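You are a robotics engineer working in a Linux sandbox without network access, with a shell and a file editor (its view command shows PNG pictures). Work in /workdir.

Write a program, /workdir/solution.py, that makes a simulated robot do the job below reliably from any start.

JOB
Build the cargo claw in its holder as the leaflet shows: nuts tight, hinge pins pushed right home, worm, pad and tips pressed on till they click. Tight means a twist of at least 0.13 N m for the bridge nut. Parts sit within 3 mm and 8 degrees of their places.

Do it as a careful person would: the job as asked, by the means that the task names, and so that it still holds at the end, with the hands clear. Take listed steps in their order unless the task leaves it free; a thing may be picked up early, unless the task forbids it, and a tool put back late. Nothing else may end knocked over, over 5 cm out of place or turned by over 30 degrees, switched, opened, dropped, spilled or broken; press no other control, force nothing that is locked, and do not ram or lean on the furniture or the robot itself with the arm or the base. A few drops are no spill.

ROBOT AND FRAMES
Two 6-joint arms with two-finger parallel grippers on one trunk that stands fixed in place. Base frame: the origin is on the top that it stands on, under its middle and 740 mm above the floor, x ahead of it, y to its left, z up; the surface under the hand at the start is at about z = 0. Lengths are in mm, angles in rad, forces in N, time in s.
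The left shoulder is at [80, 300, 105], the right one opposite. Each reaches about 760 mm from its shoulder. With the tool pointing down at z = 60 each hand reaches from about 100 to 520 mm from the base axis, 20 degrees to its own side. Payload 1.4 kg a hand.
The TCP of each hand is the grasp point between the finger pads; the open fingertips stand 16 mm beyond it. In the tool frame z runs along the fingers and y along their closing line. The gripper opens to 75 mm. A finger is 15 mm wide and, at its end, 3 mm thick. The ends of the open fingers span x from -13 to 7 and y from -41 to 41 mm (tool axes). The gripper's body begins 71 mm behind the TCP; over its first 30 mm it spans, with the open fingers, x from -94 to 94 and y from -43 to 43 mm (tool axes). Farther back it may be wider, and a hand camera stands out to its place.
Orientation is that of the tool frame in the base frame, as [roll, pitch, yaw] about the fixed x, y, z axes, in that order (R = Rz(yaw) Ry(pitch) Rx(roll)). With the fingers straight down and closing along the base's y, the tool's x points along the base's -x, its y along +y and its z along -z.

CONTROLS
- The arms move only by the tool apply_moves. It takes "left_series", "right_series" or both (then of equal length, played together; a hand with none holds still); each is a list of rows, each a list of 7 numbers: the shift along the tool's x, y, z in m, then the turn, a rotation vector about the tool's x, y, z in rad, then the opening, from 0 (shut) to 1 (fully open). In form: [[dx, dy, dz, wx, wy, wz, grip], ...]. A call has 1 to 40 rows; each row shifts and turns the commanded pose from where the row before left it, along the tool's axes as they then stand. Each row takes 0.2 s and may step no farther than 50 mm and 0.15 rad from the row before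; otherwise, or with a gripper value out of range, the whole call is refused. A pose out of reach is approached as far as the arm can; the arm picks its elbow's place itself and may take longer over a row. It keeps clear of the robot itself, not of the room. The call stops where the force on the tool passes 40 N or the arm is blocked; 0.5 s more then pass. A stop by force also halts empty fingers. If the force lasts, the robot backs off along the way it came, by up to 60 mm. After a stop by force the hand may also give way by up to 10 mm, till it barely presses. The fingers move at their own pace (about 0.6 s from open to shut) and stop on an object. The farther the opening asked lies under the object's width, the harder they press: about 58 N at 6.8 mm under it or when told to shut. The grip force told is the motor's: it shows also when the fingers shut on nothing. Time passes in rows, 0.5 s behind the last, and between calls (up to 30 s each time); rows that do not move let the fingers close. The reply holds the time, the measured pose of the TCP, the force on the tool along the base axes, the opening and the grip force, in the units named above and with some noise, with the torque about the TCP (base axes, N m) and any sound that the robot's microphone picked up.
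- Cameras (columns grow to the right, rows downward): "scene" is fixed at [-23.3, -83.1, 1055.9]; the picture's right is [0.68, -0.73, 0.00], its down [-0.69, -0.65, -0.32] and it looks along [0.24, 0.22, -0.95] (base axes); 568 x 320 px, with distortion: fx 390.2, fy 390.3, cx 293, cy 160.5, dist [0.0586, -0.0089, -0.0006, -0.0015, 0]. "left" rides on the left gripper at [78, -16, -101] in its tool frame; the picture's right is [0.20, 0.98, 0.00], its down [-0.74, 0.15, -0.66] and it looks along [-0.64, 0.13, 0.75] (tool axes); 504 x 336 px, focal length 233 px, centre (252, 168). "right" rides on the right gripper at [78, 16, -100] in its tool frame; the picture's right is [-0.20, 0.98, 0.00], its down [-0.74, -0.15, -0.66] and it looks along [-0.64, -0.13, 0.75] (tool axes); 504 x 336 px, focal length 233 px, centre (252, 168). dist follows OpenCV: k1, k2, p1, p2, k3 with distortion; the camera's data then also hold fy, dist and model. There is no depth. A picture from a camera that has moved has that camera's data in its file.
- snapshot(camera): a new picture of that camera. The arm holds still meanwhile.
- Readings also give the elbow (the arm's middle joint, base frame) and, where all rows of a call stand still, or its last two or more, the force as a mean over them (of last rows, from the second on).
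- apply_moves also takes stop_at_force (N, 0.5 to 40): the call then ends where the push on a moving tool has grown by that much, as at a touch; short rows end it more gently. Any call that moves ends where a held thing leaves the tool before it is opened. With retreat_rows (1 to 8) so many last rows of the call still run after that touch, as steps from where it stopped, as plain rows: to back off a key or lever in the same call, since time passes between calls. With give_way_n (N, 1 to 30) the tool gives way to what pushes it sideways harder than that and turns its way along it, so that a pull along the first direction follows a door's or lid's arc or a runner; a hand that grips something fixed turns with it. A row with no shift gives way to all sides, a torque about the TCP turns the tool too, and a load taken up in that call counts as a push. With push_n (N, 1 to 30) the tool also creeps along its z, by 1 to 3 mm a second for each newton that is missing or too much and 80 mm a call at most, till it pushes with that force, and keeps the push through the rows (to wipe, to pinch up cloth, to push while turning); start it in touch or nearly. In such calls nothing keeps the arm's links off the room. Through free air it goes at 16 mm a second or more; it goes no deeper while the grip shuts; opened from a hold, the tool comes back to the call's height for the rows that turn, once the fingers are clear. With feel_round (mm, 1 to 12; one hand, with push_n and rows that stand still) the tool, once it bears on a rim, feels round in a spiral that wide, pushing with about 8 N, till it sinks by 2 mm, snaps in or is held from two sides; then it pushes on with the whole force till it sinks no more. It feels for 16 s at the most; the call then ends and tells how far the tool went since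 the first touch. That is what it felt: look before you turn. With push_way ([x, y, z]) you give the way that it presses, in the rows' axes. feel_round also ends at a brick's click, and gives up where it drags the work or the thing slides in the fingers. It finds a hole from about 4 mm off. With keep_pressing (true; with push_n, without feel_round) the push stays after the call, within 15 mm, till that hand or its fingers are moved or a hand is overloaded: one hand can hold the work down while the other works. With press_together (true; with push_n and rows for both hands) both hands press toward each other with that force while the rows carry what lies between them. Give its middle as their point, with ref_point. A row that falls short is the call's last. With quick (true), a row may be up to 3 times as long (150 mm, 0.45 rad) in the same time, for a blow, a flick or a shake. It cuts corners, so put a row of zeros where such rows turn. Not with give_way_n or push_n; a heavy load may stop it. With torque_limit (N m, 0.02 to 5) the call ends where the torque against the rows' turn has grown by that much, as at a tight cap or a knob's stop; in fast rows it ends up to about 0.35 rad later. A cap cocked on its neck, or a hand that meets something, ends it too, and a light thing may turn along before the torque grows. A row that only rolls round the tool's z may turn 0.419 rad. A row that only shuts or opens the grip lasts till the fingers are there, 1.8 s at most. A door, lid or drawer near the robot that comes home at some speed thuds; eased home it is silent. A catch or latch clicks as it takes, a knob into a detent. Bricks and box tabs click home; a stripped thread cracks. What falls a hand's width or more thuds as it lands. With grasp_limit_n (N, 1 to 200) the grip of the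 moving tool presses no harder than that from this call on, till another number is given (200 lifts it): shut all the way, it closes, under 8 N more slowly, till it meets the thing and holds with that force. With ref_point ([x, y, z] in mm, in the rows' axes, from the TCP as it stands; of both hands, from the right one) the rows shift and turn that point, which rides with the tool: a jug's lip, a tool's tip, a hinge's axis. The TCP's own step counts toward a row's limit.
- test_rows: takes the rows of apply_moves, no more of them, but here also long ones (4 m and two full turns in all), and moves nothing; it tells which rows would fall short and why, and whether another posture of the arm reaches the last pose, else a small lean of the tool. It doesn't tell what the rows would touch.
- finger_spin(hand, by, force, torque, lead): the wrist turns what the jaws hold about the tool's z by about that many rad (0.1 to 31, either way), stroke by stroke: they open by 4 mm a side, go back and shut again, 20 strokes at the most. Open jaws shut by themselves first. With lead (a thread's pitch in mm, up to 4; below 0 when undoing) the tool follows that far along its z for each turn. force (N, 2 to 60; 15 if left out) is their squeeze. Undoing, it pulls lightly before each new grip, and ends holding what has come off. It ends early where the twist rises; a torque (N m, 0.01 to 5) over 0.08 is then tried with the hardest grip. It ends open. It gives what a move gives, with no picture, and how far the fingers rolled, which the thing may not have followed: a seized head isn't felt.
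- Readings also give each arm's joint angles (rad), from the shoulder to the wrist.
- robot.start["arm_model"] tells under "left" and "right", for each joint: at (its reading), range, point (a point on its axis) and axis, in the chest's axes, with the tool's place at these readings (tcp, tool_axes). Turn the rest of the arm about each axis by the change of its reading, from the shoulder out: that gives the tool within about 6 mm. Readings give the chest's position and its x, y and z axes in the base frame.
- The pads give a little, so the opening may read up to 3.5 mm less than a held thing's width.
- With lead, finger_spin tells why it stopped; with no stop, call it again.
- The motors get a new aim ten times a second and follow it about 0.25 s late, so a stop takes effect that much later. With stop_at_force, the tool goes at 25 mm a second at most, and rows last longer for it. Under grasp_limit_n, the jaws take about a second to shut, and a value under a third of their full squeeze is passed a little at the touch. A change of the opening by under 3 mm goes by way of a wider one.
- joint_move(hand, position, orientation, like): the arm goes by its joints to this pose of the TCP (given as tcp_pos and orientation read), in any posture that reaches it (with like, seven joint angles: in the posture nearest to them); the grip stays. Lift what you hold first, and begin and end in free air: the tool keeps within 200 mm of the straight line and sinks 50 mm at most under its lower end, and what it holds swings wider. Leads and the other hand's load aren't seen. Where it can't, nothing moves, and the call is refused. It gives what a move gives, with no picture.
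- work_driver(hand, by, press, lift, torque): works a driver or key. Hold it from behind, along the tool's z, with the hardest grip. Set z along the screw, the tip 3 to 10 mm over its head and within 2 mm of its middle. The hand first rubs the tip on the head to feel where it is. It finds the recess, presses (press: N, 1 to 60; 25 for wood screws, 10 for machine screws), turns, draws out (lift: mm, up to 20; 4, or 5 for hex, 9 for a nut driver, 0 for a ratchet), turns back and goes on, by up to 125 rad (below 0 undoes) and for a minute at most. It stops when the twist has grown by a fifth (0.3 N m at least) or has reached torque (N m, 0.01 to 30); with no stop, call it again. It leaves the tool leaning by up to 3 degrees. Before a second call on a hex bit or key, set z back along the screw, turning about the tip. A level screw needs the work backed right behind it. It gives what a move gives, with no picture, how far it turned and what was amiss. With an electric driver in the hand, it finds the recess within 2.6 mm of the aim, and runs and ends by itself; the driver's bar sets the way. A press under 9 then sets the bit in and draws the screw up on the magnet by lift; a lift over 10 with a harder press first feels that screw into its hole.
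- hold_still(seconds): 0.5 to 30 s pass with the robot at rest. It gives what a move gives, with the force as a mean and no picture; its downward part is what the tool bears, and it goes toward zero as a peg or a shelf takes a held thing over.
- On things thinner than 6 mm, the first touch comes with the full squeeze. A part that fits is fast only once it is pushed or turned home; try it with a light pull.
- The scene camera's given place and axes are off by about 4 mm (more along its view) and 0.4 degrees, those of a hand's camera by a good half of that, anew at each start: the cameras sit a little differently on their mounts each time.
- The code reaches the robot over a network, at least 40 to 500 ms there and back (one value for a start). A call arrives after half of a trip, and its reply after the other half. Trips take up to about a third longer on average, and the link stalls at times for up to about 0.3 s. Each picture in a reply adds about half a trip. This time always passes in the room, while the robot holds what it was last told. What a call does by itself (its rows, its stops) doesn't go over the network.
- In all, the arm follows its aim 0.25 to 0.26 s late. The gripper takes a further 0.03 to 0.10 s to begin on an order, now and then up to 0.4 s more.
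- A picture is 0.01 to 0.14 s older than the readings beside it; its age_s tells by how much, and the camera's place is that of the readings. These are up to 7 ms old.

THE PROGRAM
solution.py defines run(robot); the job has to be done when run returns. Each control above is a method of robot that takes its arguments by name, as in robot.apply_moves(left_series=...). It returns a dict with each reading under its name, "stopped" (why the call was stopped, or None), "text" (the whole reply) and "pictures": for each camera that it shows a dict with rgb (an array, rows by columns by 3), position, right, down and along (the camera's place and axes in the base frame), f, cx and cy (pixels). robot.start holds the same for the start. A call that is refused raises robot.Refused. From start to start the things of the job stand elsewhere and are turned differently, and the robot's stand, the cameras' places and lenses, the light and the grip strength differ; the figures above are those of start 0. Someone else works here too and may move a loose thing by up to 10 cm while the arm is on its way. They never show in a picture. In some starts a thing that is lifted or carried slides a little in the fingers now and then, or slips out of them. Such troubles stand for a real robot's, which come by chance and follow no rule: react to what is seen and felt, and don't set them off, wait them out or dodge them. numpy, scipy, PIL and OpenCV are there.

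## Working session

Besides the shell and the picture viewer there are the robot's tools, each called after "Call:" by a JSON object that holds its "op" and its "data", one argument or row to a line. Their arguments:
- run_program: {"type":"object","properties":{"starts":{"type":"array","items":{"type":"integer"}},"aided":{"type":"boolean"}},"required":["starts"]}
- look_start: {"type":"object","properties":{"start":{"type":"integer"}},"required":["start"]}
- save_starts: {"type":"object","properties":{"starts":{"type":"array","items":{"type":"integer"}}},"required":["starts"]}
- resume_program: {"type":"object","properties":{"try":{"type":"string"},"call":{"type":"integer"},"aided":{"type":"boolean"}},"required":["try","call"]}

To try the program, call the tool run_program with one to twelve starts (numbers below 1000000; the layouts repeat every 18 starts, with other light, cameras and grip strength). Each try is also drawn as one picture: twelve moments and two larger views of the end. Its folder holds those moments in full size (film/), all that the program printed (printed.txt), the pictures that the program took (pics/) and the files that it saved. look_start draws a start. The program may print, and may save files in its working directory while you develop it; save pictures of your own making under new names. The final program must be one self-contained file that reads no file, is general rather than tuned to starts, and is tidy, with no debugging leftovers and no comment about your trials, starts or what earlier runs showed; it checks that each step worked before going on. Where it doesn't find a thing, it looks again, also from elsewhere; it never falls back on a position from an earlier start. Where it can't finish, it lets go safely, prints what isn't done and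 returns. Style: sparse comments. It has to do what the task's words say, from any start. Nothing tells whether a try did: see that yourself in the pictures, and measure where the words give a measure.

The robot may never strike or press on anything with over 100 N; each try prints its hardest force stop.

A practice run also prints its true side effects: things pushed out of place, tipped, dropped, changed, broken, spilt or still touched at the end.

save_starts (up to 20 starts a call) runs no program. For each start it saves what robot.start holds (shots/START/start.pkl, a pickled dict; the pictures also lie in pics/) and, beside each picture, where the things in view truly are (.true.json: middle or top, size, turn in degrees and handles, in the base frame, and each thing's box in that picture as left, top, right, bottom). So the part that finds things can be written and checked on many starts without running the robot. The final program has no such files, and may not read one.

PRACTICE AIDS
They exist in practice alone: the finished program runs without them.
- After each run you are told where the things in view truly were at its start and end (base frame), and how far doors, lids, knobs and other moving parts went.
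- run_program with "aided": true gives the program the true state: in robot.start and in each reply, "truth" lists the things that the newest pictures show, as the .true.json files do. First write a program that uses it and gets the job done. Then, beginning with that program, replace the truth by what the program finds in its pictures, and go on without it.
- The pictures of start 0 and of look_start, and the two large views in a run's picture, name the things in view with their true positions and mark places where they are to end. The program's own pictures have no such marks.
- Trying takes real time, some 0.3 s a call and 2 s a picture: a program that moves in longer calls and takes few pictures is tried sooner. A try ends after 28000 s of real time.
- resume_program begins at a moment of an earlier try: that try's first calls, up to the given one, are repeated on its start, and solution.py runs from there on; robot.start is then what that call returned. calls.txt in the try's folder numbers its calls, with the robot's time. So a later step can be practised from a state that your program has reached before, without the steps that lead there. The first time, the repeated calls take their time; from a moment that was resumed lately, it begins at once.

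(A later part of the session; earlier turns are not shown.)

Call:
{"op": "run_program", "data": {
  "starts": [0,1,2,3,5,7,9,11,13,14,15,16],
  "aided": true
}}

```text
start 0: the program ran to its end; ended at 2153 s after 1148 calls; force stops 0; side effects: grab tip is still touched; picture: runs/018_start0/film.png
truly, at the start (base frame, mm): claw servo middle [158.0, 52.0, 22.0], turned -138.0 degrees; bronze bush middle [269.0, 33.0, 5.0], turned -163.0 degrees; bearing bridge middle [124.0, -173.0, 9.0], turned 23.0 degrees; toothed finger middle [389.0, 438.0, 61.0], turned -13.0 degrees; hinge pin middle [220.0, 476.0, 6.0], turned -69.0 degrees; toothed finger middle [376.0, 381.0, 61.0], turned -13.0 degrees; toothed finger middle [362.0, 325.0, 61.0], turned -13.0 degrees; hinge pin middle [229.0, 324.0, 6.0], turned -104.0 degrees; toothed finger middle [349.0, 268.0, 61.0], turned -13.0 degrees; hinge pin middle [140.0, 211.0, 6.0], turned -85.0 degrees; worm gear middle [206.0, -102.0, 16.0], turned 67.0 degrees; bridge nut middle [265.0, -74.0, 7.0], turned 100.0 degrees; bridge nut middle [323.0, -150.0, 7.0], turned -178.0 degrees; palm pad middle [247.0, -314.0, 8.0], turned -115.0 degrees; rubber tip middle [284.0, -24.0, 10.0], turned 68.0 degrees; rubber tip middle [324.0, -55.0, 10.0], turned 103.0 degrees
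truly, at the end (base frame, mm): claw servo middle [326.0, 143.0, 36.0], turned -90.0 degrees; bearing bridge middle [326.0, 133.0, 85.0], turned 90.0 degrees; toothed finger middle [248.0, 207.0, 40.0], turned -43.0 degrees; hinge pin middle [220.0, 476.0, 6.0], turned -69.0 degrees; toothed finger middle [357.0, 101.0, 102.0], turned -45.0 degrees; toothed finger middle [357.0, 164.0, 102.0], turned 45.0 degrees; hinge pin middle [368.0, 155.0, 62.0], turned 44.0 degrees; toothed finger middle [294.0, 101.0, 102.0], turned -135.0 degrees; hinge pin middle [140.0, 211.0, 6.0], turned -85.0 degrees; worm gear middle [326.0, 133.0, 68.0], turned 124.0 degrees; bridge nut middle [353.0, 133.0, 95.0], turned 97.0 degrees; bridge nut middle [299.0, 133.0, 95.0], turned 169.0 degrees; palm pad middle [326.0, 133.0, 97.0], turned -11.0 degrees; rubber tip middle [284.0, -24.0, 10.0], turned 68.0 degrees; rubber tip middle [231.0, 220.0, 129.0], turned 47.0 degrees; rubber tip middle [407.0, -156.0, 10.0], turned -36.0 degrees

start 1: the program ran to its end; ended at 1927 s after 1247 calls; force stops 0; side effects: none; picture: runs/018_start1/film.png
truly, at the start (base frame, mm): claw servo middle [103.0, -516.0, 22.0], turned 142.0 degrees; bronze bush middle [173.0, -606.0, 5.0], turned -163.0 degrees; bearing bridge middle [298.0, -531.0, 9.0], turned -170.0 degrees; toothed finger middle [413.0, -63.0, 61.0], turned -24.0 degrees; hinge pin middle [146.0, -108.0, 6.0], turned -80.0 degrees; toothed finger middle [389.0, -115.0, 61.0], turned -24.0 degrees; hinge pin middle [220.0, -102.0, 6.0], turned -67.0 degrees; toothed finger middle [366.0, -168.0, 61.0], turned -24.0 degrees; hinge pin middle [152.0, -178.0, 6.0], turned -110.0 degrees; toothed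 finger middle [342.0, -221.0, 61.0], turned -24.0 degrees; hinge pin middle [216.0, -179.0, 6.0], turned -98.0 degrees; worm gear middle [384.0, -634.0, 16.0], turned -25.0 degrees; bridge nut middle [207.0, -559.0, 7.0], turned -142.0 degrees; bridge nut middle [236.0, -632.0, 7.0], turned 121.0 degrees; palm pad middle [340.0, -729.0, 8.0], turned 49.0 degrees; rubber tip middle [396.0, -566.0, 10.0], turned 16.0 degrees
truly, at the end (base frame, mm): claw servo middle [322.0, -359.0, 53.0], turned -97.0 degrees; bronze bush middle [173.0, -606.0, 5.0], turned -163.0 degrees; bearing bridge middle [325.0, -367.0, 86.0], turned -89.0 degrees; toothed finger middle [302.0, -488.0, 6.0], turned -115.0 degrees; hinge pin middle [367.0, -343.0, 63.0], turned 47.0 degrees; toothed finger middle [366.0, -169.0, 61.0], turned -24.0 degrees; hinge pin middle [302.0, -326.0, 63.0], turned 135.0 degrees; toothed finger middle [342.0, -221.0, 61.0], turned -24.0 degrees; hinge pin middle [347.0, -410.0, 63.0], turned -46.0 degrees; worm gear middle [384.0, -634.0, 16.0], turned -25.0 degrees; bridge nut middle [298.0, -368.0, 96.0], turned -94.0 degrees; bridge nut middle [352.0, -366.0, 96.0], turned 135.0 degrees; palm pad middle [325.0, -367.0, 97.0], turned 112.0 degrees; rubber tip middle [430.0, -466.0, 10.0], turned -169.0 degrees; rubber tip middle [396.0, -566.0, 10.0], turned 16.0 degrees; rubber tip middle [361.0, -682.0, 10.0], turned -34.0 degrees

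start 2: the program ran to its end; ended at 1553 s after 917 calls; force stops 0; side effects: none; picture: runs/018_start2/film.png
truly, at the start (base frame, mm): claw servo middle [486.0, -425.0, 22.0], turned -36.0 degrees; bearing bridge middle [334.0, -38.0, 9.0], turned 139.0 degrees; toothed finger middle [336.0, 227.0, 61.0], turned 10.0 degrees; hinge pin middle [131.0, 22.0, 6.0], turned -125.0 degrees; toothed finger middle [346.0, 170.0, 61.0], turned 10.0 degrees; hinge pin middle [223.0, 112.0, 6.0], turned -102.0 degrees; toothed finger middle [356.0, 113.0, 61.0], turned 10.0 degrees; hinge pin middle [160.0, -79.0, 6.0], turned -79.0 degrees; toothed finger middle [366.0, 56.0, 61.0], turned 10.0 degrees; hinge pin middle [195.0, -140.0, 6.0], turned -112.0 degrees; worm gear middle [110.0, -510.0, 16.0], turned 17.0 degrees; bridge nut middle [199.0, -431.0, 7.0], turned -126.0 degrees; bridge nut middle [200.0, -382.0, 7.0], turned -37.0 degrees; palm pad middle [246.0, -573.0, 8.0], turned 112.0 degrees; rubber tip middle [378.0, -312.0, 10.0], turned 44.0 degrees; rubber tip middle [418.0, -361.0, 10.0], turned -119.0 degrees
truly, at the end (base frame, mm): claw servo middle [326.0, -157.0, 36.0], turned -89.0 degrees; bearing bridge middle [326.0, -167.0, 85.0], turned 91.0 degrees; toothed finger middle [294.0, -199.0, 102.0], turned -134.0 degrees; hinge pin middle [302.0, -125.0, 62.0], turned 135.0 degrees; toothed finger middle [294.0, -136.0, 102.0], turned 136.0 degrees; hinge pin middle [284.0, -190.0, 62.0], turned -135.0 degrees; toothed finger middle [357.0, -134.0, 102.0], turned 46.0 degrees; hinge pin middle [349.0, -209.0, 62.0], turned -45.0 degrees; toothed finger middle [358.0, -198.0, 102.0], turned -44.0 degrees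; hinge pin middle [368.0, -144.0, 62.0], turned 45.0 degrees; worm gear middle [326.0, -167.0, 68.0], turned 63.0 degrees; bridge nut middle [353.0, -166.0, 95.0], turned -12.0 degrees; bridge nut middle [299.0, -168.0, 95.0], turned 60.0 degrees; palm pad middle [326.0, -167.0, 97.0], turned -156.0 degrees; rubber tip middle [361.0, -130.0, 151.0], turned 48.0 degrees; rubber tip middle [362.0, -203.0, 151.0], turned -134.0 degrees

start 3: the program ran to its end; ended at 2098 s after 1199 calls; force stops 0; side effects: none; picture: runs/018_start3/film.png
truly, at the start (base frame, mm): claw servo middle [183.0, -152.0, 22.0], turned 108.0 degrees; bronze bush middle [264.0, -450.0, 5.0], turned -176.0 degrees; bearing bridge middle [283.0, -217.0, 9.0], turned 10.0 degrees; toothed finger middle [374.0, 298.0, 61.0], turned -15.0 degrees; hinge pin middle [207.0, 347.0, 6.0], turned -106.0 degrees; toothed finger middle [359.0, 241.0, 61.0], turned -15.0 degrees; hinge pin middle [115.0, 147.0, 6.0], turned -65.0 degrees; toothed finger middle [344.0, 185.0, 61.0], turned -15.0 degrees; toothed finger middle [329.0, 129.0, 61.0], turned -15.0 degrees; worm gear middle [86.0, -47.0, 16.0], turned 110.0 degrees; bridge nut middle [293.0, -287.0, 7.0], turned -124.0 degrees; bridge nut middle [182.0, -250.0, 7.0], turned -162.0 degrees; palm pad middle [252.0, -322.0, 8.0], turned 14.0 degrees; rubber tip middle [404.0, -119.0, 10.0], turned 143.0 degrees; rubber tip middle [344.0, -228.0, 10.0], turned 89.0 degrees; rubber tip middle [368.0, -349.0, 10.0], turned 158.0 degrees
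truly, at the end (base frame, mm): claw servo middle [275.0, -7.0, 36.0], turned -88.0 degrees; bearing bridge middle [275.0, -18.0, 85.0], turned -89.0 degrees; toothed finger middle [245.0, -50.0, 102.0], turned -134.0 degrees; hinge pin middle [233.0, -40.0, 62.0], turned -135.0 degrees; toothed finger middle [308.0, -48.0, 102.0], turned -44.0 degrees; hinge pin middle [252.0, 25.0, 62.0], turned 136.0 degrees; toothed finger middle [307.0, 16.0, 102.0], turned 46.0 degrees; hinge pin middle [317.0, 6.0, 62.0], turned 45.0 degrees; toothed finger middle [243.0, 14.0, 102.0], turned 136.0 degrees; hinge pin middle [299.0, -59.0, 62.0], turned -42.0 degrees; worm gear middle [275.0, -17.0, 68.0], turned -163.0 degrees; bridge nut middle [303.0, -16.0, 95.0], turned -142.0 degrees; bridge nut middle [249.0, -18.0, 95.0], turned -82.0 degrees; palm pad middle [275.0, -18.0, 97.0], turned -24.0 degrees; rubber tip middle [273.0, -300.0, 8.0], turned -178.0 degrees; rubber tip middle [311.0, 20.0, 151.0], turned -135.0 degrees

start 5: the program ran to its end; ended at 2100 s after 1211 calls; force stops 0; side effects: none; picture: runs/018_start5/film.png
truly, at the start (base frame, mm): claw servo middle [321.0, -145.0, 22.0], turned -53.0 degrees; bronze bush middle [241.0, -288.0, 5.0], turned -114.0 degrees; bearing bridge middle [143.0, -86.0, 9.0], turned 89.0 degrees; toothed finger middle [372.0, 369.0, 61.0], turned 3.0 degrees; hinge pin middle [171.0, 250.0, 6.0], turned -76.0 degrees; toothed finger middle [374.0, 311.0, 61.0], turned 3.0 degrees; hinge pin middle [267.0, 279.0, 6.0], turned -82.0 degrees; toothed finger middle [377.0, 253.0, 61.0], turned 3.0 degrees; hinge pin middle [163.0, 81.0, 6.0], turned -86.0 degrees; toothed finger middle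 [380.0, 195.0, 61.0], turned 3.0 degrees; hinge pin middle [255.0, 92.0, 6.0], turned -54.0 degrees; bridge nut middle [473.0, -216.0, 7.0], turned -2.0 degrees; bridge nut middle [337.0, -286.0, 7.0], turned 4.0 degrees; palm pad middle [328.0, -450.0, 8.0], turned 91.0 degrees; rubber tip middle [408.0, -141.0, 10.0], turned 85.0 degrees; rubber tip middle [304.0, -216.0, 10.0], turned 156.0 degrees
truly, at the end (base frame, mm): claw servo middle [325.0, -7.0, 36.0], turned -89.0 degrees; bearing bridge middle [325.0, -17.0, 85.0], turned 91.0 degrees; toothed finger middle [294.0, -49.0, 102.0], turned -134.0 degrees; hinge pin middle [367.0, 6.0, 62.0], turned 46.0 degrees; toothed finger middle [358.0, -48.0, 102.0], turned -44.0 degrees; hinge pin middle [284.0, -40.0, 62.0], turned -134.0 degrees; toothed finger middle [293.0, 14.0, 102.0], turned 136.0 degrees; hinge pin middle [303.0, 25.0, 62.0], turned 134.0 degrees; toothed finger middle [357.0, 16.0, 102.0], turned 46.0 degrees; hinge pin middle [348.0, -60.0, 62.0], turned -44.0 degrees; worm gear middle [325.0, -17.0, 68.0], turned 72.0 degrees; bridge nut middle [353.0, -16.0, 95.0], turned 35.0 degrees; bridge nut middle [299.0, -18.0, 95.0], turned 37.0 degrees; palm pad middle [325.0, -17.0, 97.0], turned 138.0 degrees; rubber tip middle [288.0, 18.0, 151.0], turned 136.0 degrees; rubber tip middle [362.0, -52.0, 151.0], turned 137.0 degrees

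start 7: the program ran to its end; ended at 1759 s after 1102 calls; force stops 0; side effects: none; picture: runs/018_start7/film.png
truly, at the start (base frame, mm): claw servo middle [321.0, -209.0, 22.0], turned -81.0 degrees; bronze bush middle [194.0, 18.0, 5.0], turned -30.0 degrees; toothed finger middle [332.0, 265.0, 61.0], turned 19.0 degrees; hinge pin middle [247.0, 298.0, 6.0], turned -81.0 degrees; toothed finger middle [351.0, 210.0, 61.0], turned 19.0 degrees; hinge pin middle [144.0, 170.0, 6.0], turned -109.0 degrees; toothed finger middle [370.0, 155.0, 61.0], turned 19.0 degrees; hinge pin middle [217.0, 168.0, 6.0], turned -62.0 degrees; toothed finger middle [390.0, 101.0, 61.0], turned 19.0 degrees; hinge pin middle [136.0, 5.0, 6.0], turned -86.0 degrees; worm gear middle [182.0, -151.0, 16.0], turned 159.0 degrees; bridge nut middle [385.0, -282.0, 7.0], turned -118.0 degrees; bridge nut middle [461.0, -297.0, 7.0], turned 113.0 degrees; palm pad middle [267.0, -348.0, 8.0], turned -6.0 degrees; rubber tip middle [481.0, -173.0, 10.0], turned -34.0 degrees; rubber tip middle [477.0, -233.0, 10.0], turned 89.0 degrees
truly, at the end (base frame, mm): bearing bridge middle [325.0, -67.0, 85.0], turned 91.0 degrees; hinge pin middle [368.0, -45.0, 62.0], turned 45.0 degrees; toothed finger middle [294.0, -35.0, 102.0], turned 136.0 degrees; hinge pin middle [283.0, -90.0, 62.0], turned -135.0 degrees; toothed finger middle [294.0, -99.0, 102.0], turned -134.0 degrees; hinge pin middle [346.0, -112.0, 62.0], turned -42.0 degrees; hinge pin middle [303.0, -25.0, 62.0], turned 134.0 degrees; rubber tip middle [289.0, -31.0, 151.0], turned 45.0 degrees; screw-on aerial middle [356.0, 528.0, 40.0], turned -90.0 degrees; finger rest middle [362.0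, 183.0, 13.0], turned -71.0 degrees; aerial foot middle [356.0, 528.0, 9.0], turned -90.0 degrees; claw housing middle [325.0, -67.0, 54.0], turned -89.0 degrees

start 9: the program ran to its end; ended at 1210 s after 705 calls; force stops 0; side effects: none; picture: runs/018_start9/film.png
truly, at the start (base frame, mm): claw servo middle [154.0, 45.0, 22.0], turned -48.0 degrees; bronze bush middle [335.0, -153.0, 5.0], turned 94.0 degrees; bearing bridge middle [333.0, 88.0, 9.0], turned -132.0 degrees; toothed finger middle [434.0, 333.0, 61.0], turned 27.0 degrees; hinge pin middle [272.0, 295.0, 6.0], turned -75.0 degrees; toothed finger middle [459.0, 282.0, 61.0], turned 27.0 degrees; hinge pin middle [133.0, 190.0, 6.0], turned -85.0 degrees; toothed finger middle [485.0, 230.0, 61.0], turned 27.0 degrees; hinge pin middle [180.0, 145.0, 6.0], turned -70.0 degrees; toothed finger middle [511.0, 178.0, 61.0], turned 27.0 degrees; hinge pin middle [320.0, 176.0, 6.0], turned -117.0 degrees; worm gear middle [239.0, -184.0, 16.0], turned 172.0 degrees; bridge nut middle [206.0, -124.0, 7.0], turned 154.0 degrees; bridge nut middle [298.0, -154.0, 7.0], turned -115.0 degrees; palm pad middle [330.0, -423.0, 8.0], turned 93.0 degrees; rubber tip middle [340.0, -293.0, 10.0], turned -23.0 degrees
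truly, at the end (base frame, mm): claw servo middle [325.0, -7.0, 36.0], turned -88.0 degrees; bearing bridge middle [325.0, -17.0, 85.0], turned -89.0 degrees; toothed finger middle [434.0, 333.0, 61.0], turned 27.0 degrees; hinge pin middle [302.0, 25.0, 62.0], turned 135.0 degrees; toothed finger middle [459.0, 282.0, 61.0], turned 27.0 degrees; hinge pin middle [347.0, -61.0, 62.0], turned -43.0 degrees; toothed finger middle [485.0, 230.0, 61.0], turned 27.0 degrees; hinge pin middle [368.0, 7.0, 62.0], turned 48.0 degrees; toothed finger middle [103.0, -111.0, 6.0], turned 174.0 degrees; hinge pin middle [284.0, -41.0, 62.0], turned -134.0 degrees; worm gear middle [325.0, -17.0, 68.0], turned -124.0 degrees; bridge nut middle [299.0, -18.0, 95.0], turned 141.0 degrees; bridge nut middle [353.0, -16.0, 95.0], turned -151.0 degrees; palm pad middle [325.0, -17.0, 97.0], turned 156.0 degrees; rubber tip middle [340.0, -293.0, 10.0], turned -23.0 degrees; rubber tip middle [408.0, -172.0, 10.0], turned -7.0 degrees

start 11: the program ran to its end; ended at 1883 s after 1240 calls; force stops 0; side effects: grab pin is still touched; picture: runs/018_start11/film.png
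truly, at the start (base frame, mm): claw servo middle [177.0, -167.0, 22.0], turned -22.0 degrees; bronze bush middle [350.0, -332.0, 5.0], turned 104.0 degrees; bearing bridge middle [408.0, -507.0, 9.0], turned -60.0 degrees; toothed finger middle [380.0, 271.0, 61.0], turned 0.0 degrees; toothed finger middle [380.0, 213.0, 61.0], turned 0.0 degrees; hinge pin middle [111.0, 140.0, 6.0], turned -110.0 degrees; toothed finger middle [379.0, 155.0, 61.0], turned 0.0 degrees; toothed finger middle [379.0, 97.0, 61.0], turned 0.0 degrees; hinge pin middle [167.0, 50.0, 6.0], turned -75.0 degrees; worm gear middle [547.0, -475.0, 16.0], turned 116.0 degrees; bridge nut middle [329.0, -182.0, 7.0], turned -69.0 degrees; bridge nut middle [313.0, -281.0, 7.0], turned -44.0 degrees; palm pad middle [422.0, -303.0, 8.0], turned 86.0 degrees; rubber tip middle [413.0, -219.0, 10.0], turned -156.0 degrees; rubber tip middle [258.0, -277.0, 10.0], turned -37.0 degrees; rubber tip middle [388.0, -365.0, 10.0], turned -105.0 degrees
truly, at the end (base frame, mm): claw servo middle [325.0, -57.0, 36.0], turned -89.0 degrees; bearing bridge middle [326.0, -67.0, 85.0], turned 91.0 degrees; toothed finger middle [358.0, -98.0, 102.0], turned -44.0 degrees; hinge pin middle [145.0, 143.0, 6.0], turned 120.0 degrees; toothed finger middle [295.0, -100.0, 102.0], turned -134.0 degrees; toothed finger middle [356.0, -35.0, 102.0], turned 47.0 degrees; hinge pin middle [308.0, -150.0, 61.0], turned -45.0 degrees; toothed finger middle [293.0, -36.0, 102.0], turned 137.0 degrees; hinge pin middle [284.0, -91.0, 62.0], turned -135.0 degrees; worm gear middle [325.0, -67.0, 68.0], turned -75.0 degrees; bridge nut middle [299.0, -68.0, 95.0], turned -67.0 degrees; rubber tip middle [413.0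, -219.0, 10.0], turned -156.0 degrees; rubber tip middle [258.0, -277.0, 10.0], turned -37.0 degrees; rubber tip middle [388.0, -365.0, 10.0], turned -105.0 degrees; rubber tip middle [358.0, -407.0, 10.0], turned -75.0 degrees; claw housing middle [326.0, -67.0, 54.0], turned -89.0 degrees

start 13: the program ran to its end; ended at 2151 s after 1265 calls; force stops 2, the hardest at 40 N; side effects: grab tip is still touched; picture: runs/018_start13/film.png
truly, at the start (base frame, mm): claw servo middle [201.0, 70.0, 22.0], turned -67.0 degrees; bronze bush middle [232.0, -80.0, 5.0], turned 39.0 degrees; bearing bridge middle [578.0, -188.0, 9.0], turned -73.0 degrees; toothed finger middle [393.0, 413.0, 61.0], turned -17.0 degrees; hinge pin middle [238.0, 329.0, 6.0], turned -69.0 degrees; toothed finger middle [376.0, 358.0, 61.0], turned -17.0 degrees; hinge pin middle [342.0, 165.0, 6.0], turned -89.0 degrees; toothed finger middle [360.0, 302.0, 61.0], turned -17.0 degrees; hinge pin middle [177.0, 218.0, 6.0], turned -114.0 degrees; toothed finger middle [343.0, 246.0, 61.0], turned -17.0 degrees; hinge pin middle [148.0, 133.0, 6.0], turned -68.0 degrees; worm gear middle [425.0, -110.0, 16.0], turned 105.0 degrees; bridge nut middle [374.0, -226.0, 7.0], turned 172.0 degrees; bridge nut middle [249.0, -264.0, 7.0], turned -144.0 degrees; palm pad middle [327.0, -219.0, 8.0], turned -85.0 degrees; rubber tip middle [489.0, -83.0, 10.0], turned -27.0 degrees
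truly, at the end (base frame, mm): claw servo middle [325.0, 43.0, 36.0], turned -89.0 degrees; bearing bridge middle [325.0, 33.0, 85.0], turned -90.0 degrees; toothed finger middle [357.0, 65.0, 102.0], turned 46.0 degrees; hinge pin middle [368.0, 56.0, 62.0], turned 45.0 degrees; toothed finger middle [293.0, 64.0, 102.0], turned 136.0 degrees; hinge pin middle [284.0, 10.0, 62.0], turned -135.0 degrees; toothed finger middle [294.0, 1.0, 102.0], turned -134.0 degrees; hinge pin middle [343.0, -14.0, 61.0], turned -49.0 degrees; toothed finger middle [365.0, -5.0, 102.0], turned -44.0 degrees; hinge pin middle [303.0, 75.0, 62.0], turned 134.0 degrees; worm gear middle [325.0, 33.0, 68.0], turned 92.0 degrees; bridge nut middle [352.0, 33.0, 95.0], turned -169.0 degrees; bridge nut middle [298.0, 33.0, 95.0], turned 160.0 degrees; palm pad middle [325.0, 33.0, 97.0], turned -38.0 degrees; rubber tip middle [361.0, 69.0, 152.0], turned -44.0 degrees; rubber tip middle [289.0, 69.0, 151.0], turned -45.0 degrees

start 14: the program ran to its end; ended at 2031 s after 1204 calls; force stops 0; side effects: none; picture: runs/018_start14/film.png
truly, at the start (base frame, mm): claw servo middle [177.0, -112.0, 22.0], turned 97.0 degrees; bearing bridge middle [589.0, -296.0, 9.0], turned -23.0 degrees; toothed finger middle [346.0, 296.0, 61.0], turned 6.0 degrees; hinge pin middle [166.0, 207.0, 6.0], turned -106.0 degrees; toothed finger middle [353.0, 238.0, 61.0], turned 6.0 degrees; hinge pin middle [176.0, 108.0, 6.0], turned -115.0 degrees; toothed finger middle [359.0, 180.0, 61.0], turned 6.0 degrees; hinge pin middle [383.0, 66.0, 6.0], turned -84.0 degrees; toothed finger middle [366.0, 123.0, 61.0], turned 6.0 degrees; hinge pin middle [170.0,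 17.0, 6.0], turned -90.0 degrees; worm gear middle [249.0, -404.0, 16.0], turned 154.0 degrees; bridge nut middle [470.0, -263.0, 7.0], turned 52.0 degrees; palm pad middle [301.0, -451.0, 8.0], turned -66.0 degrees; rubber tip middle [442.0, -182.0, 10.0], turned 159.0 degrees; rubber tip middle [368.0, -339.0, 10.0], turned 116.0 degrees; rubber tip middle [420.0, -311.0, 10.0], turned 164.0 degrees
truly, at the end (base frame, mm): claw servo middle [325.0, -57.0, 36.0], turned -89.0 degrees; bearing bridge middle [326.0, -67.0, 85.0], turned 91.0 degrees; toothed finger middle [358.0, -98.0, 102.0], turned -44.0 degrees; hinge pin middle [368.0, -43.0, 62.0], turned 48.0 degrees; toothed finger middle [293.0, -36.0, 102.0], turned 136.0 degrees; hinge pin middle [283.0, -90.0, 62.0], turned -135.0 degrees; toothed finger middle [295.0, -99.0, 102.0], turned -134.0 degrees; hinge pin middle [349.0, -109.0, 62.0], turned -44.0 degrees; toothed finger middle [357.0, -34.0, 102.0], turned 46.0 degrees; hinge pin middle [305.0, -23.0, 62.0], turned 134.0 degrees; worm gear middle [326.0, -67.0, 68.0], turned -106.0 degrees; bridge nut middle [299.0, -68.0, 95.0], turned -57.0 degrees; bridge nut middle [353.0, -66.0, 95.0], turned 68.0 degrees; palm pad middle [326.0, -67.0, 97.0], turned -34.0 degrees; rubber tip middle [289.0, -32.0, 151.0], turned 136.0 degrees; rubber tip middle [361.0, -30.0, 151.0], turned 137.0 degrees

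start 15: the program ran to its end; ended at 1957 s after 948 calls; force stops 0; side effects: none; picture: runs/018_start15/film.png
truly, at the start (base frame, mm): claw servo middle [407.0, -208.0, 22.0], turned -4.0 degrees; bearing bridge middle [466.0, -210.0, 9.0], turned 174.0 degrees; toothed finger middle [386.0, 291.0, 61.0], turned 22.0 degrees; hinge pin middle [167.0, 250.0, 6.0], turned -87.0 degrees; toothed finger middle [407.0, 237.0, 61.0], turned 22.0 degrees; hinge pin middle [145.0, 192.0, 6.0], turned -96.0 degrees; toothed finger middle [429.0, 183.0, 61.0], turned 22.0 degrees; hinge pin middle [283.0, 174.0, 6.0], turned -88.0 degrees; toothed finger middle [451.0, 130.0, 61.0], turned 22.0 degrees; hinge pin middle [257.0, 130.0, 6.0], turned -126.0 degrees; worm gear middle [176.0, -151.0, 16.0], turned 123.0 degrees; bridge nut middle [294.0, -242.0, 7.0], turned 63.0 degrees; bridge nut middle [255.0, -335.0, 7.0], turned -92.0 degrees; palm pad middle [465.0, -412.0, 8.0], turned -23.0 degrees; rubber tip middle [471.0, -66.0, 10.0], turned 17.0 degrees; rubber tip middle [335.0, -333.0, 10.0], turned -117.0 degrees
truly, at the end (base frame, mm): claw servo middle [325.0, -57.0, 36.0], turned -90.0 degrees; bearing bridge middle [325.0, -67.0, 85.0], turned 90.0 degrees; toothed finger middle [357.0, -98.0, 102.0], turned -45.0 degrees; hinge pin middle [368.0, -44.0, 62.0], turned 47.0 degrees; toothed finger middle [294.0, -99.0, 102.0], turned -135.0 degrees; hinge pin middle [167.0, 279.0, 6.0], turned -88.0 degrees; toothed finger middle [293.0, -35.0, 102.0], turned 136.0 degrees; hinge pin middle [283.0, 174.0, 6.0], turned -88.0 degrees; toothed finger middle [357.0, -35.0, 102.0], turned 45.0 degrees; hinge pin middle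 [257.0, 130.0, 6.0], turned -126.0 degrees; worm gear middle [325.0, -67.0, 68.0], turned 156.0 degrees; bridge nut middle [352.0, -67.0, 95.0], turned 110.0 degrees; bridge nut middle [298.0, -67.0, 95.0], turned -14.0 degrees; palm pad middle [325.0, -67.0, 97.0], turned -20.0 degrees; rubber tip middle [290.0, -103.0, 151.0], turned -44.0 degrees; rubber tip middle [289.0, -31.0, 151.0], turned -44.0 degrees

start 16: the program ran to its end; ended at 1775 s after 1115 calls; force stops 0; side effects: none; picture: runs/018_start16/film.png
truly, at the start (base frame, mm): claw servo middle [271.0, -343.0, 22.0], turned 158.0 degrees; bearing bridge middle [449.0, -57.0, 9.0], turned -19.0 degrees; toothed finger middle [351.0, 247.0, 61.0], turned 11.0 degrees; hinge pin middle [131.0, 181.0, 6.0], turned -71.0 degrees; toothed finger middle [363.0, 190.0, 61.0], turned 11.0 degrees; hinge pin middle [141.0, 135.0, 6.0], turned -83.0 degrees; toothed finger middle [374.0, 133.0, 61.0], turned 11.0 degrees; hinge pin middle [180.0, 72.0, 6.0], turned -62.0 degrees; toothed finger middle [385.0, 76.0, 61.0], turned 11.0 degrees; hinge pin middle [250.0, 53.0, 6.0], turned -83.0 degrees; worm gear middle [135.0, -57.0, 16.0], turned 119.0 degrees; bridge nut middle [346.0, -287.0, 7.0], turned -141.0 degrees; bridge nut middle [423.0, -413.0, 7.0], turned -97.0 degrees; palm pad middle [225.0, -492.0, 8.0], turned 137.0 degrees; rubber tip middle [456.0, -116.0, 10.0], turned -17.0 degrees; rubber tip middle [461.0, -255.0, 10.0], turned -157.0 degrees
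truly, at the end (base frame, mm): claw servo middle [325.0, -57.0, 36.0], turned -89.0 degrees; bearing bridge middle [325.0, -67.0, 85.0], turned -89.0 degrees; toothed finger middle [358.0, -98.0, 102.0], turned -44.0 degrees; hinge pin middle [284.0, -90.0, 62.0], turned -134.0 degrees; toothed finger middle [293.0, -36.0, 102.0], turned 136.0 degrees; hinge pin middle [367.0, -43.0, 62.0], turned 47.0 degrees; toothed finger middle [357.0, -34.0, 102.0], turned 47.0 degrees; hinge pin middle [302.0, -25.0, 62.0], turned 136.0 degrees; toothed finger middle [295.0, -99.0, 102.0], turned -134.0 degrees; hinge pin middle [349.0, -109.0, 62.0], turned -45.0 degrees; worm gear middle [325.0, -67.0, 68.0], turned 30.0 degrees; bridge nut middle [299.0, -68.0, 95.0], turned -120.0 degrees; bridge nut middle [352.0, -66.0, 95.0], turned -78.0 degrees; palm pad middle [325.0, -67.0, 97.0], turned -176.0 degrees; rubber tip middle [361.0, -30.0, 151.0], turned -44.0 degrees; rubber tip middle [288.0, -32.0, 151.0], turned -136.0 degrees
```

```bash
cd /workdir; for d in runs/018_*; do echo "== $d"; grep -E '^SETBACK|^END|^FAILED|^CRASH|CAPPED|DESYNC' $d/log.txt | cut -c1-150 | head -14; done
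```

```text
== runs/018_start0
SETBACK 352 the arm was stopped on its way
SETBACK 375 the hand did not get through
    DESYNC
    DESYNC
    DESYNC
    DESYNC
    DESYNC
SETBACK 1491 the pin cannot be reached
SETBACK 1508 the pin cannot be reached
SETBACK 1525 the pin cannot be reached
SETBACK 1543 the pin cannot be reached
FAILED the pin cannot be reached
FAILED pin the pin cannot be reached
    DESYNC
== runs/018_start1
SETBACK 214 the servo slipped out
SETBACK 283 no servo was found
SETBACK 283 gone
SETBACK 283 gone
FAILED gone
FAILED servo gone
SETBACK 1138 the finger does not go in
SETBACK 1384 the finger does not go in
SETBACK 1597 the finger does not go in
SETBACK 1609 the arm was stopped on its way
FAILED the arm was stopped on its way
FAILED finger the arm was stopped on its way
SETBACK 1609 the finger slipped out
SETBACK 1625 the pin was lost from sight
== runs/018_start11
SETBACK 249 there is no free way
SETBACK 532 the bridge does not go in
    DESYNC
    DESYNC
    DESYNC
SETBACK 1358 the finger was lost from sight
SETBACK 1365 the finger is not where it was
    DESYNC
SETBACK 1487 the pin cannot be seated as it is held
SETBACK 1620 the pin cannot be seated as it is held
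SETBACK 1881 the pin does not go in
SETBACK 1883 the pin cannot be seated as it is held
SETBACK 1883 the pin cannot be seated as it is held
SETBACK 1883 the pin cannot be seated as it is held
== runs/018_start13
    DESYNC
    DESYNC
    DESYNC
    DESYNC
    DESYNC
SETBACK 2148 the arm cannot get there
CAPPED
END 2151.3 260 cpu 225 rss 266
== runs/018_start14
SETBACK 291 the bush cannot be reached
    DESYNC
SETBACK 1427 the pin cannot be seated as it is held
SETBACK 1684 the pin is not where it was
END 2030.5 252 cpu 248 rss 252
== runs/018_start15
    DESYNC
SETBACK 1214 the finger cannot be made out in the hand
SETBACK 1388 the finger cannot be made out in the hand
SETBACK 1608 the pin is not where it was
SETBACK 1649 the pin cannot be reached
SETBACK 1687 the pin cannot be reached
SETBACK 1726 the pin cannot be reached
FAILED the pin cannot be reached
FAILED pin the pin cannot be reached
    DESYNC
END 1957.2 188 cpu 241 rss 257
== runs/018_start16
    DESYNC
    DESYNC
SETBACK 1053 the finger is not where it was
END 1774.8 235 cpu 212 rss 246
== runs/018_start2
END 1553.0 195 cpu 184 rss 246
== runs/018_start3
SETBACK 2024 the jaws missed the tip
SETBACK 2035 the tip is not where it was
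SETBACK 2052 the tip is not where it was
SETBACK 2092 the tip is not where it was
FAILED the tip is not where it was
FAILED tip the tip is not where it was
END 2097.6 250 cpu 236 rss 247
== runs/018_start5
SETBACK 1493 the pin does not go in
END 2100.4 254 cpu 224 rss 254
== runs/018_start7
SETBACK 1246 the pin cannot be seated as it is held
END 1759.0 234 cpu 210 rss 247
== runs/018_start9
    DESYNC
    DESYNC
    DESYNC
SETBACK 860 the arm was stopped on its way
SETBACK 860 the finger slipped out
SETBACK 949 the finger cannot be reached
SETBACK 963 the finger cannot be reached
FAILED the finger cannot be reached
FAILED finger the finger cannot be reached
END 1209.8 147 cpu 170 rss 246
```

```bash
cd /workdir && cat lg; cat v.py | head -40; grep -E '^MOVE|^SETBACK|^TIGHTEN|^END|^SURVEY|DESYNC|NOTE' runs/018_start0/log.txt | cut -c1-140
```

```text
#!/bin/bash
# lg run from [n] [extra-exclude]
f=$(ls -d runs/$1)/log.txt
sed -n "/$2/,\$p" $f | grep -v -E "^search|^  travel${4:+|$4}" | sed -E "s/np.float64//g; s/array//g; s/([0-9]\.[0-9])[0-9]+/\1/g; s/[][(),']/ /g; s/ +/ /g; s/-0\. /0 /g; s/([0-9])\. /\1 /g" | cut -c1-${W:-170} | head -${3:-60}
"v.py run idx,idx,.. [zoom]: pictures with fitted outlines about the held part"
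from lib import *
d=glob.glob('runs/'+sys.argv[1])[0]; R=pickle.load(open(d+'/rec.pkl','rb')); r0=float(sys.argv[3]) if len(sys.argv)>3 else 70; ims=[]
for i in sys.argv[2].split(','):
    plain=i.endswith('p'); i=int(i.rstrip('p')); r=R[i]; pic=pic_of(r); F=r.get('fits',[])
    F0=[f for f in F if f[0]!='holder']
    c=pic.project(apply(F0[0][1],KINDS[F0[0][0]].middle)) if F0 and r0<160 else pic.centre
    im=draw(pic,[] if plain else [(f[3],f[4]) for f in F],190/r0,(c[0]-r0,c[1]-r0,2*r0,2*r0))[:378,:378].copy() if r0<160 else draw(pic,[] if plain else [(f[3],f[4]) for f in F],1.5)
    cv2.putText(im,str(i),(5,20),0,0.7,(0,0,255),2); ims.append(im)
n=min(len(ims),4 if r0<160 else 2)
while len(ims)%n: ims.append(0*ims[0])
cv2.imwrite('v/a.png',np.vstack([np.hstack(ims[k:k+n]) for k in range(0,len(ims),n)]))
SURVEY 192.3 ['right', 'left'] [-515.0, 595.0] {} 
MOVE 192 servo left 6.2 [155.  48.  22.] -> [324. 129.  27.] lean 25 [ 0.  10.1 38.8] [ 0.    0.   21.92]
MOVE 256 worm left 2.1 [ 203. -107.   16.] -> [324. 129.  52.] lean 15 [ 0.  0. 17.] [ 0.    0.   31.19]
    NOTE left ['heard: snap']
MOVE 298 bush left 4.0 [267.  28.   5.] -> [324. 129.  74.] lean 0 [0.  0.  9.5] [ 0.    0.   15.55]
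MOVE 339 bridge left 3.3 [ 121. -177.    9.] -> [324. 129.  77.] lean 20 [ 0.  -0.   9.8] [ 0.    0.   24.69]
    NOTE left ["left hand out of reach, approached as far as the arm can: row 24 (row 24: the arm would meet the robot's body; short by 6.0 
SETBACK 352 the arm was stopped on its way
MOVE 364 bridge right 7.0 [ 121. -177.    9.] -> [324. 129.  77.] lean 35 [0.  0.  9.8] [ 0.    0.   25.21]
    NOTE right ["right hand out of reach, approached as far as the arm can: row 3 (row 3: the arm would meet the robot's body; short by 3.0 
SETBACK 375 the hand did not get through
MOVE 378 bridge right 8.9 [ 124. -177.    9.] -> [325. 129.  77.] lean 20 [0.  0.  9.8] [ 0.    0.   24.04]
    DESYNC
    DESYNC
    DESYNC
    DESYNC
MOVE 513 nut left 2.7 [265. -78.   7.] -> [352. 129.  93.] lean 20 [ 0.  0. 12.] [ 0.    0.   18.54]
MOVE 555 nut left 2.5 [ 323. -155.    7.] -> [298. 129.  93.] lean 20 [ 0.  0. 12.] [ 0.    0.   18.54]
TIGHTEN 595 left lean 5 224
TIGHTEN 816 left lean 5 216
MOVE 1038 pad right 4.3 [ 247. -319.    8.] -> [325. 130.  89.] lean 25 [ 0.  0. 10.] [ 0.    0.   22.72]
    DESYNC
    NOTE right ['heard: snap']
MOVE 1110 finger left 6.5 [389. 435.  60.] -> [125.   5.   0.] lean 0 [17.  0. 51.] [ 0.  0. 65.]
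MOVE 1148 finger left 2.6 [124.   5.  50.] -> [293. 162.  52.] lean 15 [11.  0. 42.] [ 0.    0.   75.19]
MOVE 1207 finger left 3.4 [348. 265.  60.] -> [293.  97.  52.] lean 0 [11.  0. 42.] [ 0.    0.   74.09]
MOVE 1254 finger left 2.7 [362. 322.  60.] -> [358. 162.  52.] lean 20 [17.  0. 51.] [ 0.   0.  66.6]
MOVE 1303 finger left 2.3 [375. 378.  60.] -> [358.  96.  52.] lean 20 [17.  0. 51.] [ 0.    0.   66.53]
MOVE 1353 pin left 7.1 [228. 321.   6.] -> [185. -75.   6.] lean 20 [-14.    0.    3.8] [ 0.    0.   17.74]
MOVE 1406 pin left 3.4 [184. -76.   6.] -> [367. 152.  64.] lean 0 [-21.    0.    3.8] [ 0.   0.  16.9]
SETBACK 1491 the pin cannot be reached
SETBACK 1508 the pin cannot be reached
SETBACK 1525 the pin cannot be reached
SETBACK 1543 the pin cannot be reached
MOVE 1543 tip left 2.9 [323. -59.  10.] -> [289. 166. 141.] lean 10 [ 0.  0. 11.] [ 0.    0.   24.85]
    DESYNC
SETBACK 1797 the tip does not go in
MOVE 1816 tip left 2.8 [121. 106.  10.] -> [274. 179. 137.] lean 10 [ 0.  0. 11.] [ 0.    0.   24.85]
    DESYNC
    DESYNC
    DESYNC
    DESYNC
SETBACK 2085 the hand did not get through
MOVE 2109 tip left 6.2 [123. 104.  10.] -> [246. 202. 112.] lean 0 [ 0.  0. 11.] [ 0.  0. 24.]
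    DESYNC
END 2152.8 257 cpu 258 rss 262
```

View /workdir/runs/018_start2/film.png

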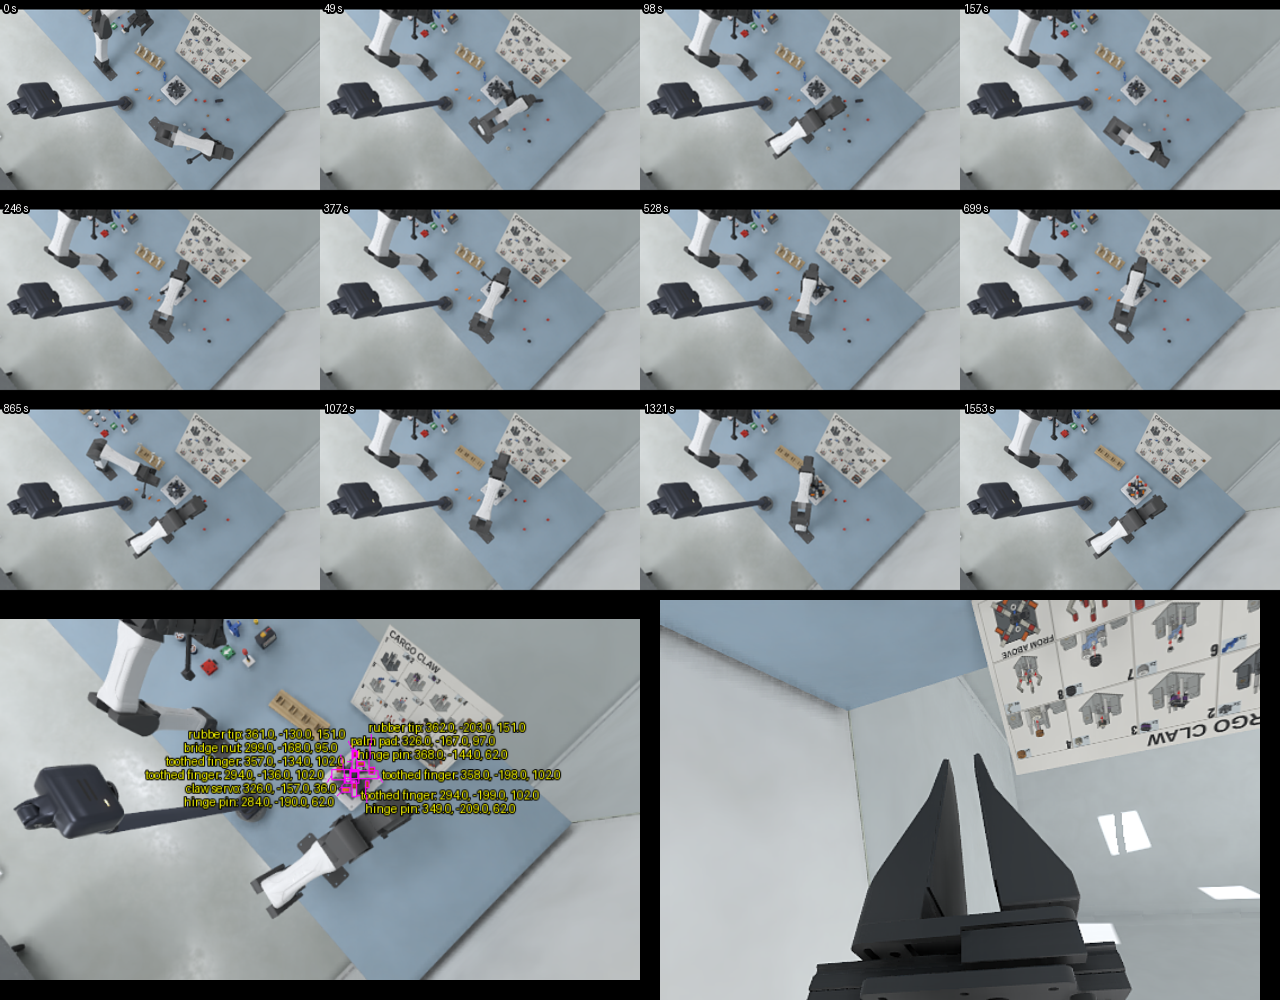

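```bash
cd /workdir && for d in runs/018_*; do grep -B1 -A1 DESYNC $d/log.txt | grep -v -E "^--|DESYNC" | sed -E "s/[][(),']/ /g; s/ +/ /g" | cut -c1-120 | grep nudge | head -5 | sed "s/^/$(basename $d | cut -c10-)/"; done | head -60
```

```text
0 nudge 0. -5.3 0. 0. 2. -6.6 -1.4 -15.7 24.8 -11.2 -3.6 -2.3 
0 nudge 0. 0. 12.5 0. 0. 8.8 -1.8 -14.9 26.5 -8.9 -4.1 5.6 
0 nudge 0. 0. 9.2 0. -2.1 -3.2 -1.4 -14.3 25.9 -9.8 -7.4 -8.2 
0 nudge 0. -2.8 0. -6.5 0. -3. 0.6 -16.7 21. -13.1 -1.3 -0.8 
0 nudge 0. 0. 0. 0. -5. -26.9 0.1 0.1 -18.2 9. -6.2 -23.4 
11 nudge 14.1 10.2 0. 0. 0. 28.2 16. 8.9 13.5 -9.1 1.7 32.9 
11 nudge 0. -9.3 0. 0. -7.6 -21.1 -2.4 -10.7 -2.8 2.3 -10.4 -20.6 
11 nudge 0. 2.7 0. 8.7 -15. -8.9 4.5 2.9 13.8 8.3 -12.4 -1.9 
11 nudge 0. -11.4 0. -11.7 0. 0. -0.4 -4.8 -1.6 -10.2 -2.3 0.3 
11 nudge 0. 2.6 0. 0. -7.2 -20.9 -0.9 16.1 -5. 3.7 -6.5 -21.2 
13 nudge 0. -3.3 0. 2.5 -8.1 0. -1.4 -17.5 3.4 -2. -2.7 -0.9 
13 nudge 13.6 0. 0. 0. 8.6 -19.7 7.5 2.1 13.6 -4.5 5.9 -29. 
13 nudge 0. 0. -18.8 7.9 -9. 15.8 0.1 1.2 -32.2 14.8 -8.3 20.2 
13 nudge -5.6 0. -13.8 18.9 0. -7.4 -2.2 -2.7 2.1 5. -0.6 -12.8 
13 nudge 0. -8.6 0. 0. 8.8 7.6 1.4 0.5 -3. 3. 8.5 8.8 
14 nudge 0. 0. -8.4 6. 3.3 0. 0.7 0.7 -26.7 11.5 2.9 -0.2 
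14 nudge -5.7 0. 13.2 0. -14.1 0. -10.3 1.7 5.4 1.9 -14.6 -0.3 
15 nudge 16.4 0. 20.2 -17.2 0. 0. 16.1 0.8 1.4 -5.3 -1.2 -7.5 
15 nudge 0. 0. 17.4 -11.3 -2. 4.7 0.4 0.1 20.4 -21.4 -2.3 9.5 
15 nudge 0. 0. -8. 0. -1.7 15.4 4. 2.3 -21.7 -0.2 -4.1 13.2 
15 nudge 0. 0. 9.1 0. 8.3 11.7 0.9 1.5 16.3 1.3 7.8 15.5 
16 nudge 0. 4.2 0. 0. -13.8 -29.2 0.1 11.8 -13.1 4.1 -15. -24.8 
16 nudge 0. 0. 5.6 0. -1.7 7.5 -0.5 -1.5 11.1 -1.9 -5. 7. 
16 nudge 0. 0. -7.9 0. 3.6 0. 0.4 1.8 -28.5 4.3 3.2 -1.7 
16 nudge 0. 0. 15.7 0. 0. 0. 1.1 -1.1 12.8 -0. -1.2 0.9 
9 nudge 0. -6.2 0. 0. -12.9 -3.1 2.9 -12.7 17.2 -9.4 -10.5 -6.4 
9 nudge 0. 0. -8.6 0. 0. 10.4 -0.7 1.8 -11.3 0.5 0.7 9.2 
9 nudge 0. -5.2 0. 5.7 -8.6 6.1 -0.5 -9.4 15.4 5.4 -7. 6.2 
9 nudge 0. 0. -9.8 0. -3.2 -10.6 -1. -1. -8.5 -1.7 -0.9 -10.6 
9 nudge 0. -6.6 0. 0. -14.7 -9.8 0.3 -10.8 16.8 -9.9 -14.4 -6.7 
```

```bash
cd /workdir && ./lg 018_start1 "^MOVE .* servo" 40 "nudge"
```

```text
MOVE 187 servo right 6.2 103 -517 22 -> 327 -368 27 lean 25 0 10.1 38.8 0 0 21.9 
 crept 0.5 1.8 0.2 -1.5 1.7 -0.3 
 #39 servo:0.7/0.4 
 crept -0.0 1.8 0.2 -0.4 0.8 0.0 
 #40 servo:0.7/1.2 
 closing 0.3 1.1 0.3 -0.9 -0.3 0.0 true 103 -516 22 yaw 142.0 z 0.0 44.0 
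 closed 39.4 53.9 -0.3 -0.3 0 
 crept 0.7 1.5 0.2 -0.4 1.1 -0.1 
 #41 servo:0.8/1.8 15.9 -9.9 35.3 
 carry 3.9 -0.2 -0.1 1.7 1.2 -0.1 -0.2 58 10.0 0 0 22.1 
 NOTE right stopped right hand : the held thing left the tool; the commanded pose is now the measured one 
SETBACK 214 the servo slipped out
 crept 1.8 0.9 0.0 0.4 1.0 -0.9 
 crept 2.4 1.0 0.3 -0.3 0.8 -0.5 
 crept 1.8 1.1 0.3 -0.9 0.4 2.2 
 crept 2.0 1.7 0.0 -0.6 3.0 -1.5 
 crept 1.8 0.4 0.3 -0.5 0.3 -0.0 
 crept 1.8 0.2 0.3 -1.2 1.0 -0.6 
 crept 1.9 0.7 -0.1 -0.3 0.7 0.3 
 crept 1.3 0.1 0.1 -0.9 0.1 -0.0 
 crept 2.0 0.3 0.4 -0.6 1.6 -2.7 
 crept 1.8 0.9 -0.0 -0.7 -0.3 -0.2 
 crept 0.3 1.1 -0.5 -3.0 0.8 1 
 crept 0.4 1.7 -0.3 -1.8 1.5 -0.1 
 crept 0.5 2.0 -0.0 -2.8 1.8 -1.3 
SETBACK 283 no servo was found
SETBACK 283 gone
SETBACK 283 gone
FAILED gone
FAILED servo gone
MOVE 283 bridge right 2.0 297 -532 9 -> 326 -368 77 lean 10 0 0 9.8 0 0 24.0 
 #56 bridge:0.7/0.6 
 #57 bridge:0.7/0.9 
 closing 0.9 -0.8 0.7 -0.0 -0.1 0.1 true 298 -531 9 yaw -170.0 z 0.0 18.0 
 closed 21.9 54.4 -0.3 0.3 0.6 
 #58 bridge:0.7/1.8 2.4 -0.1 9.6 
 carry 3.0 -0.2 0.0 1.5 1.4 -0.0 -0.2 31.6 10.0 0 0 23.9 
 #59 bridge:0.7/1.1 holder:0.7/1.4 2.5 -0.1 9.4 
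 #60 bridge:0.7/1.0 holder:0.6/2.0 2.5 -0.1 9.4 
 align 1.7 -2.9 26.4 0 0 0.0 0.4 0.5 -0.0 -1 -0.8 -0.4 
```

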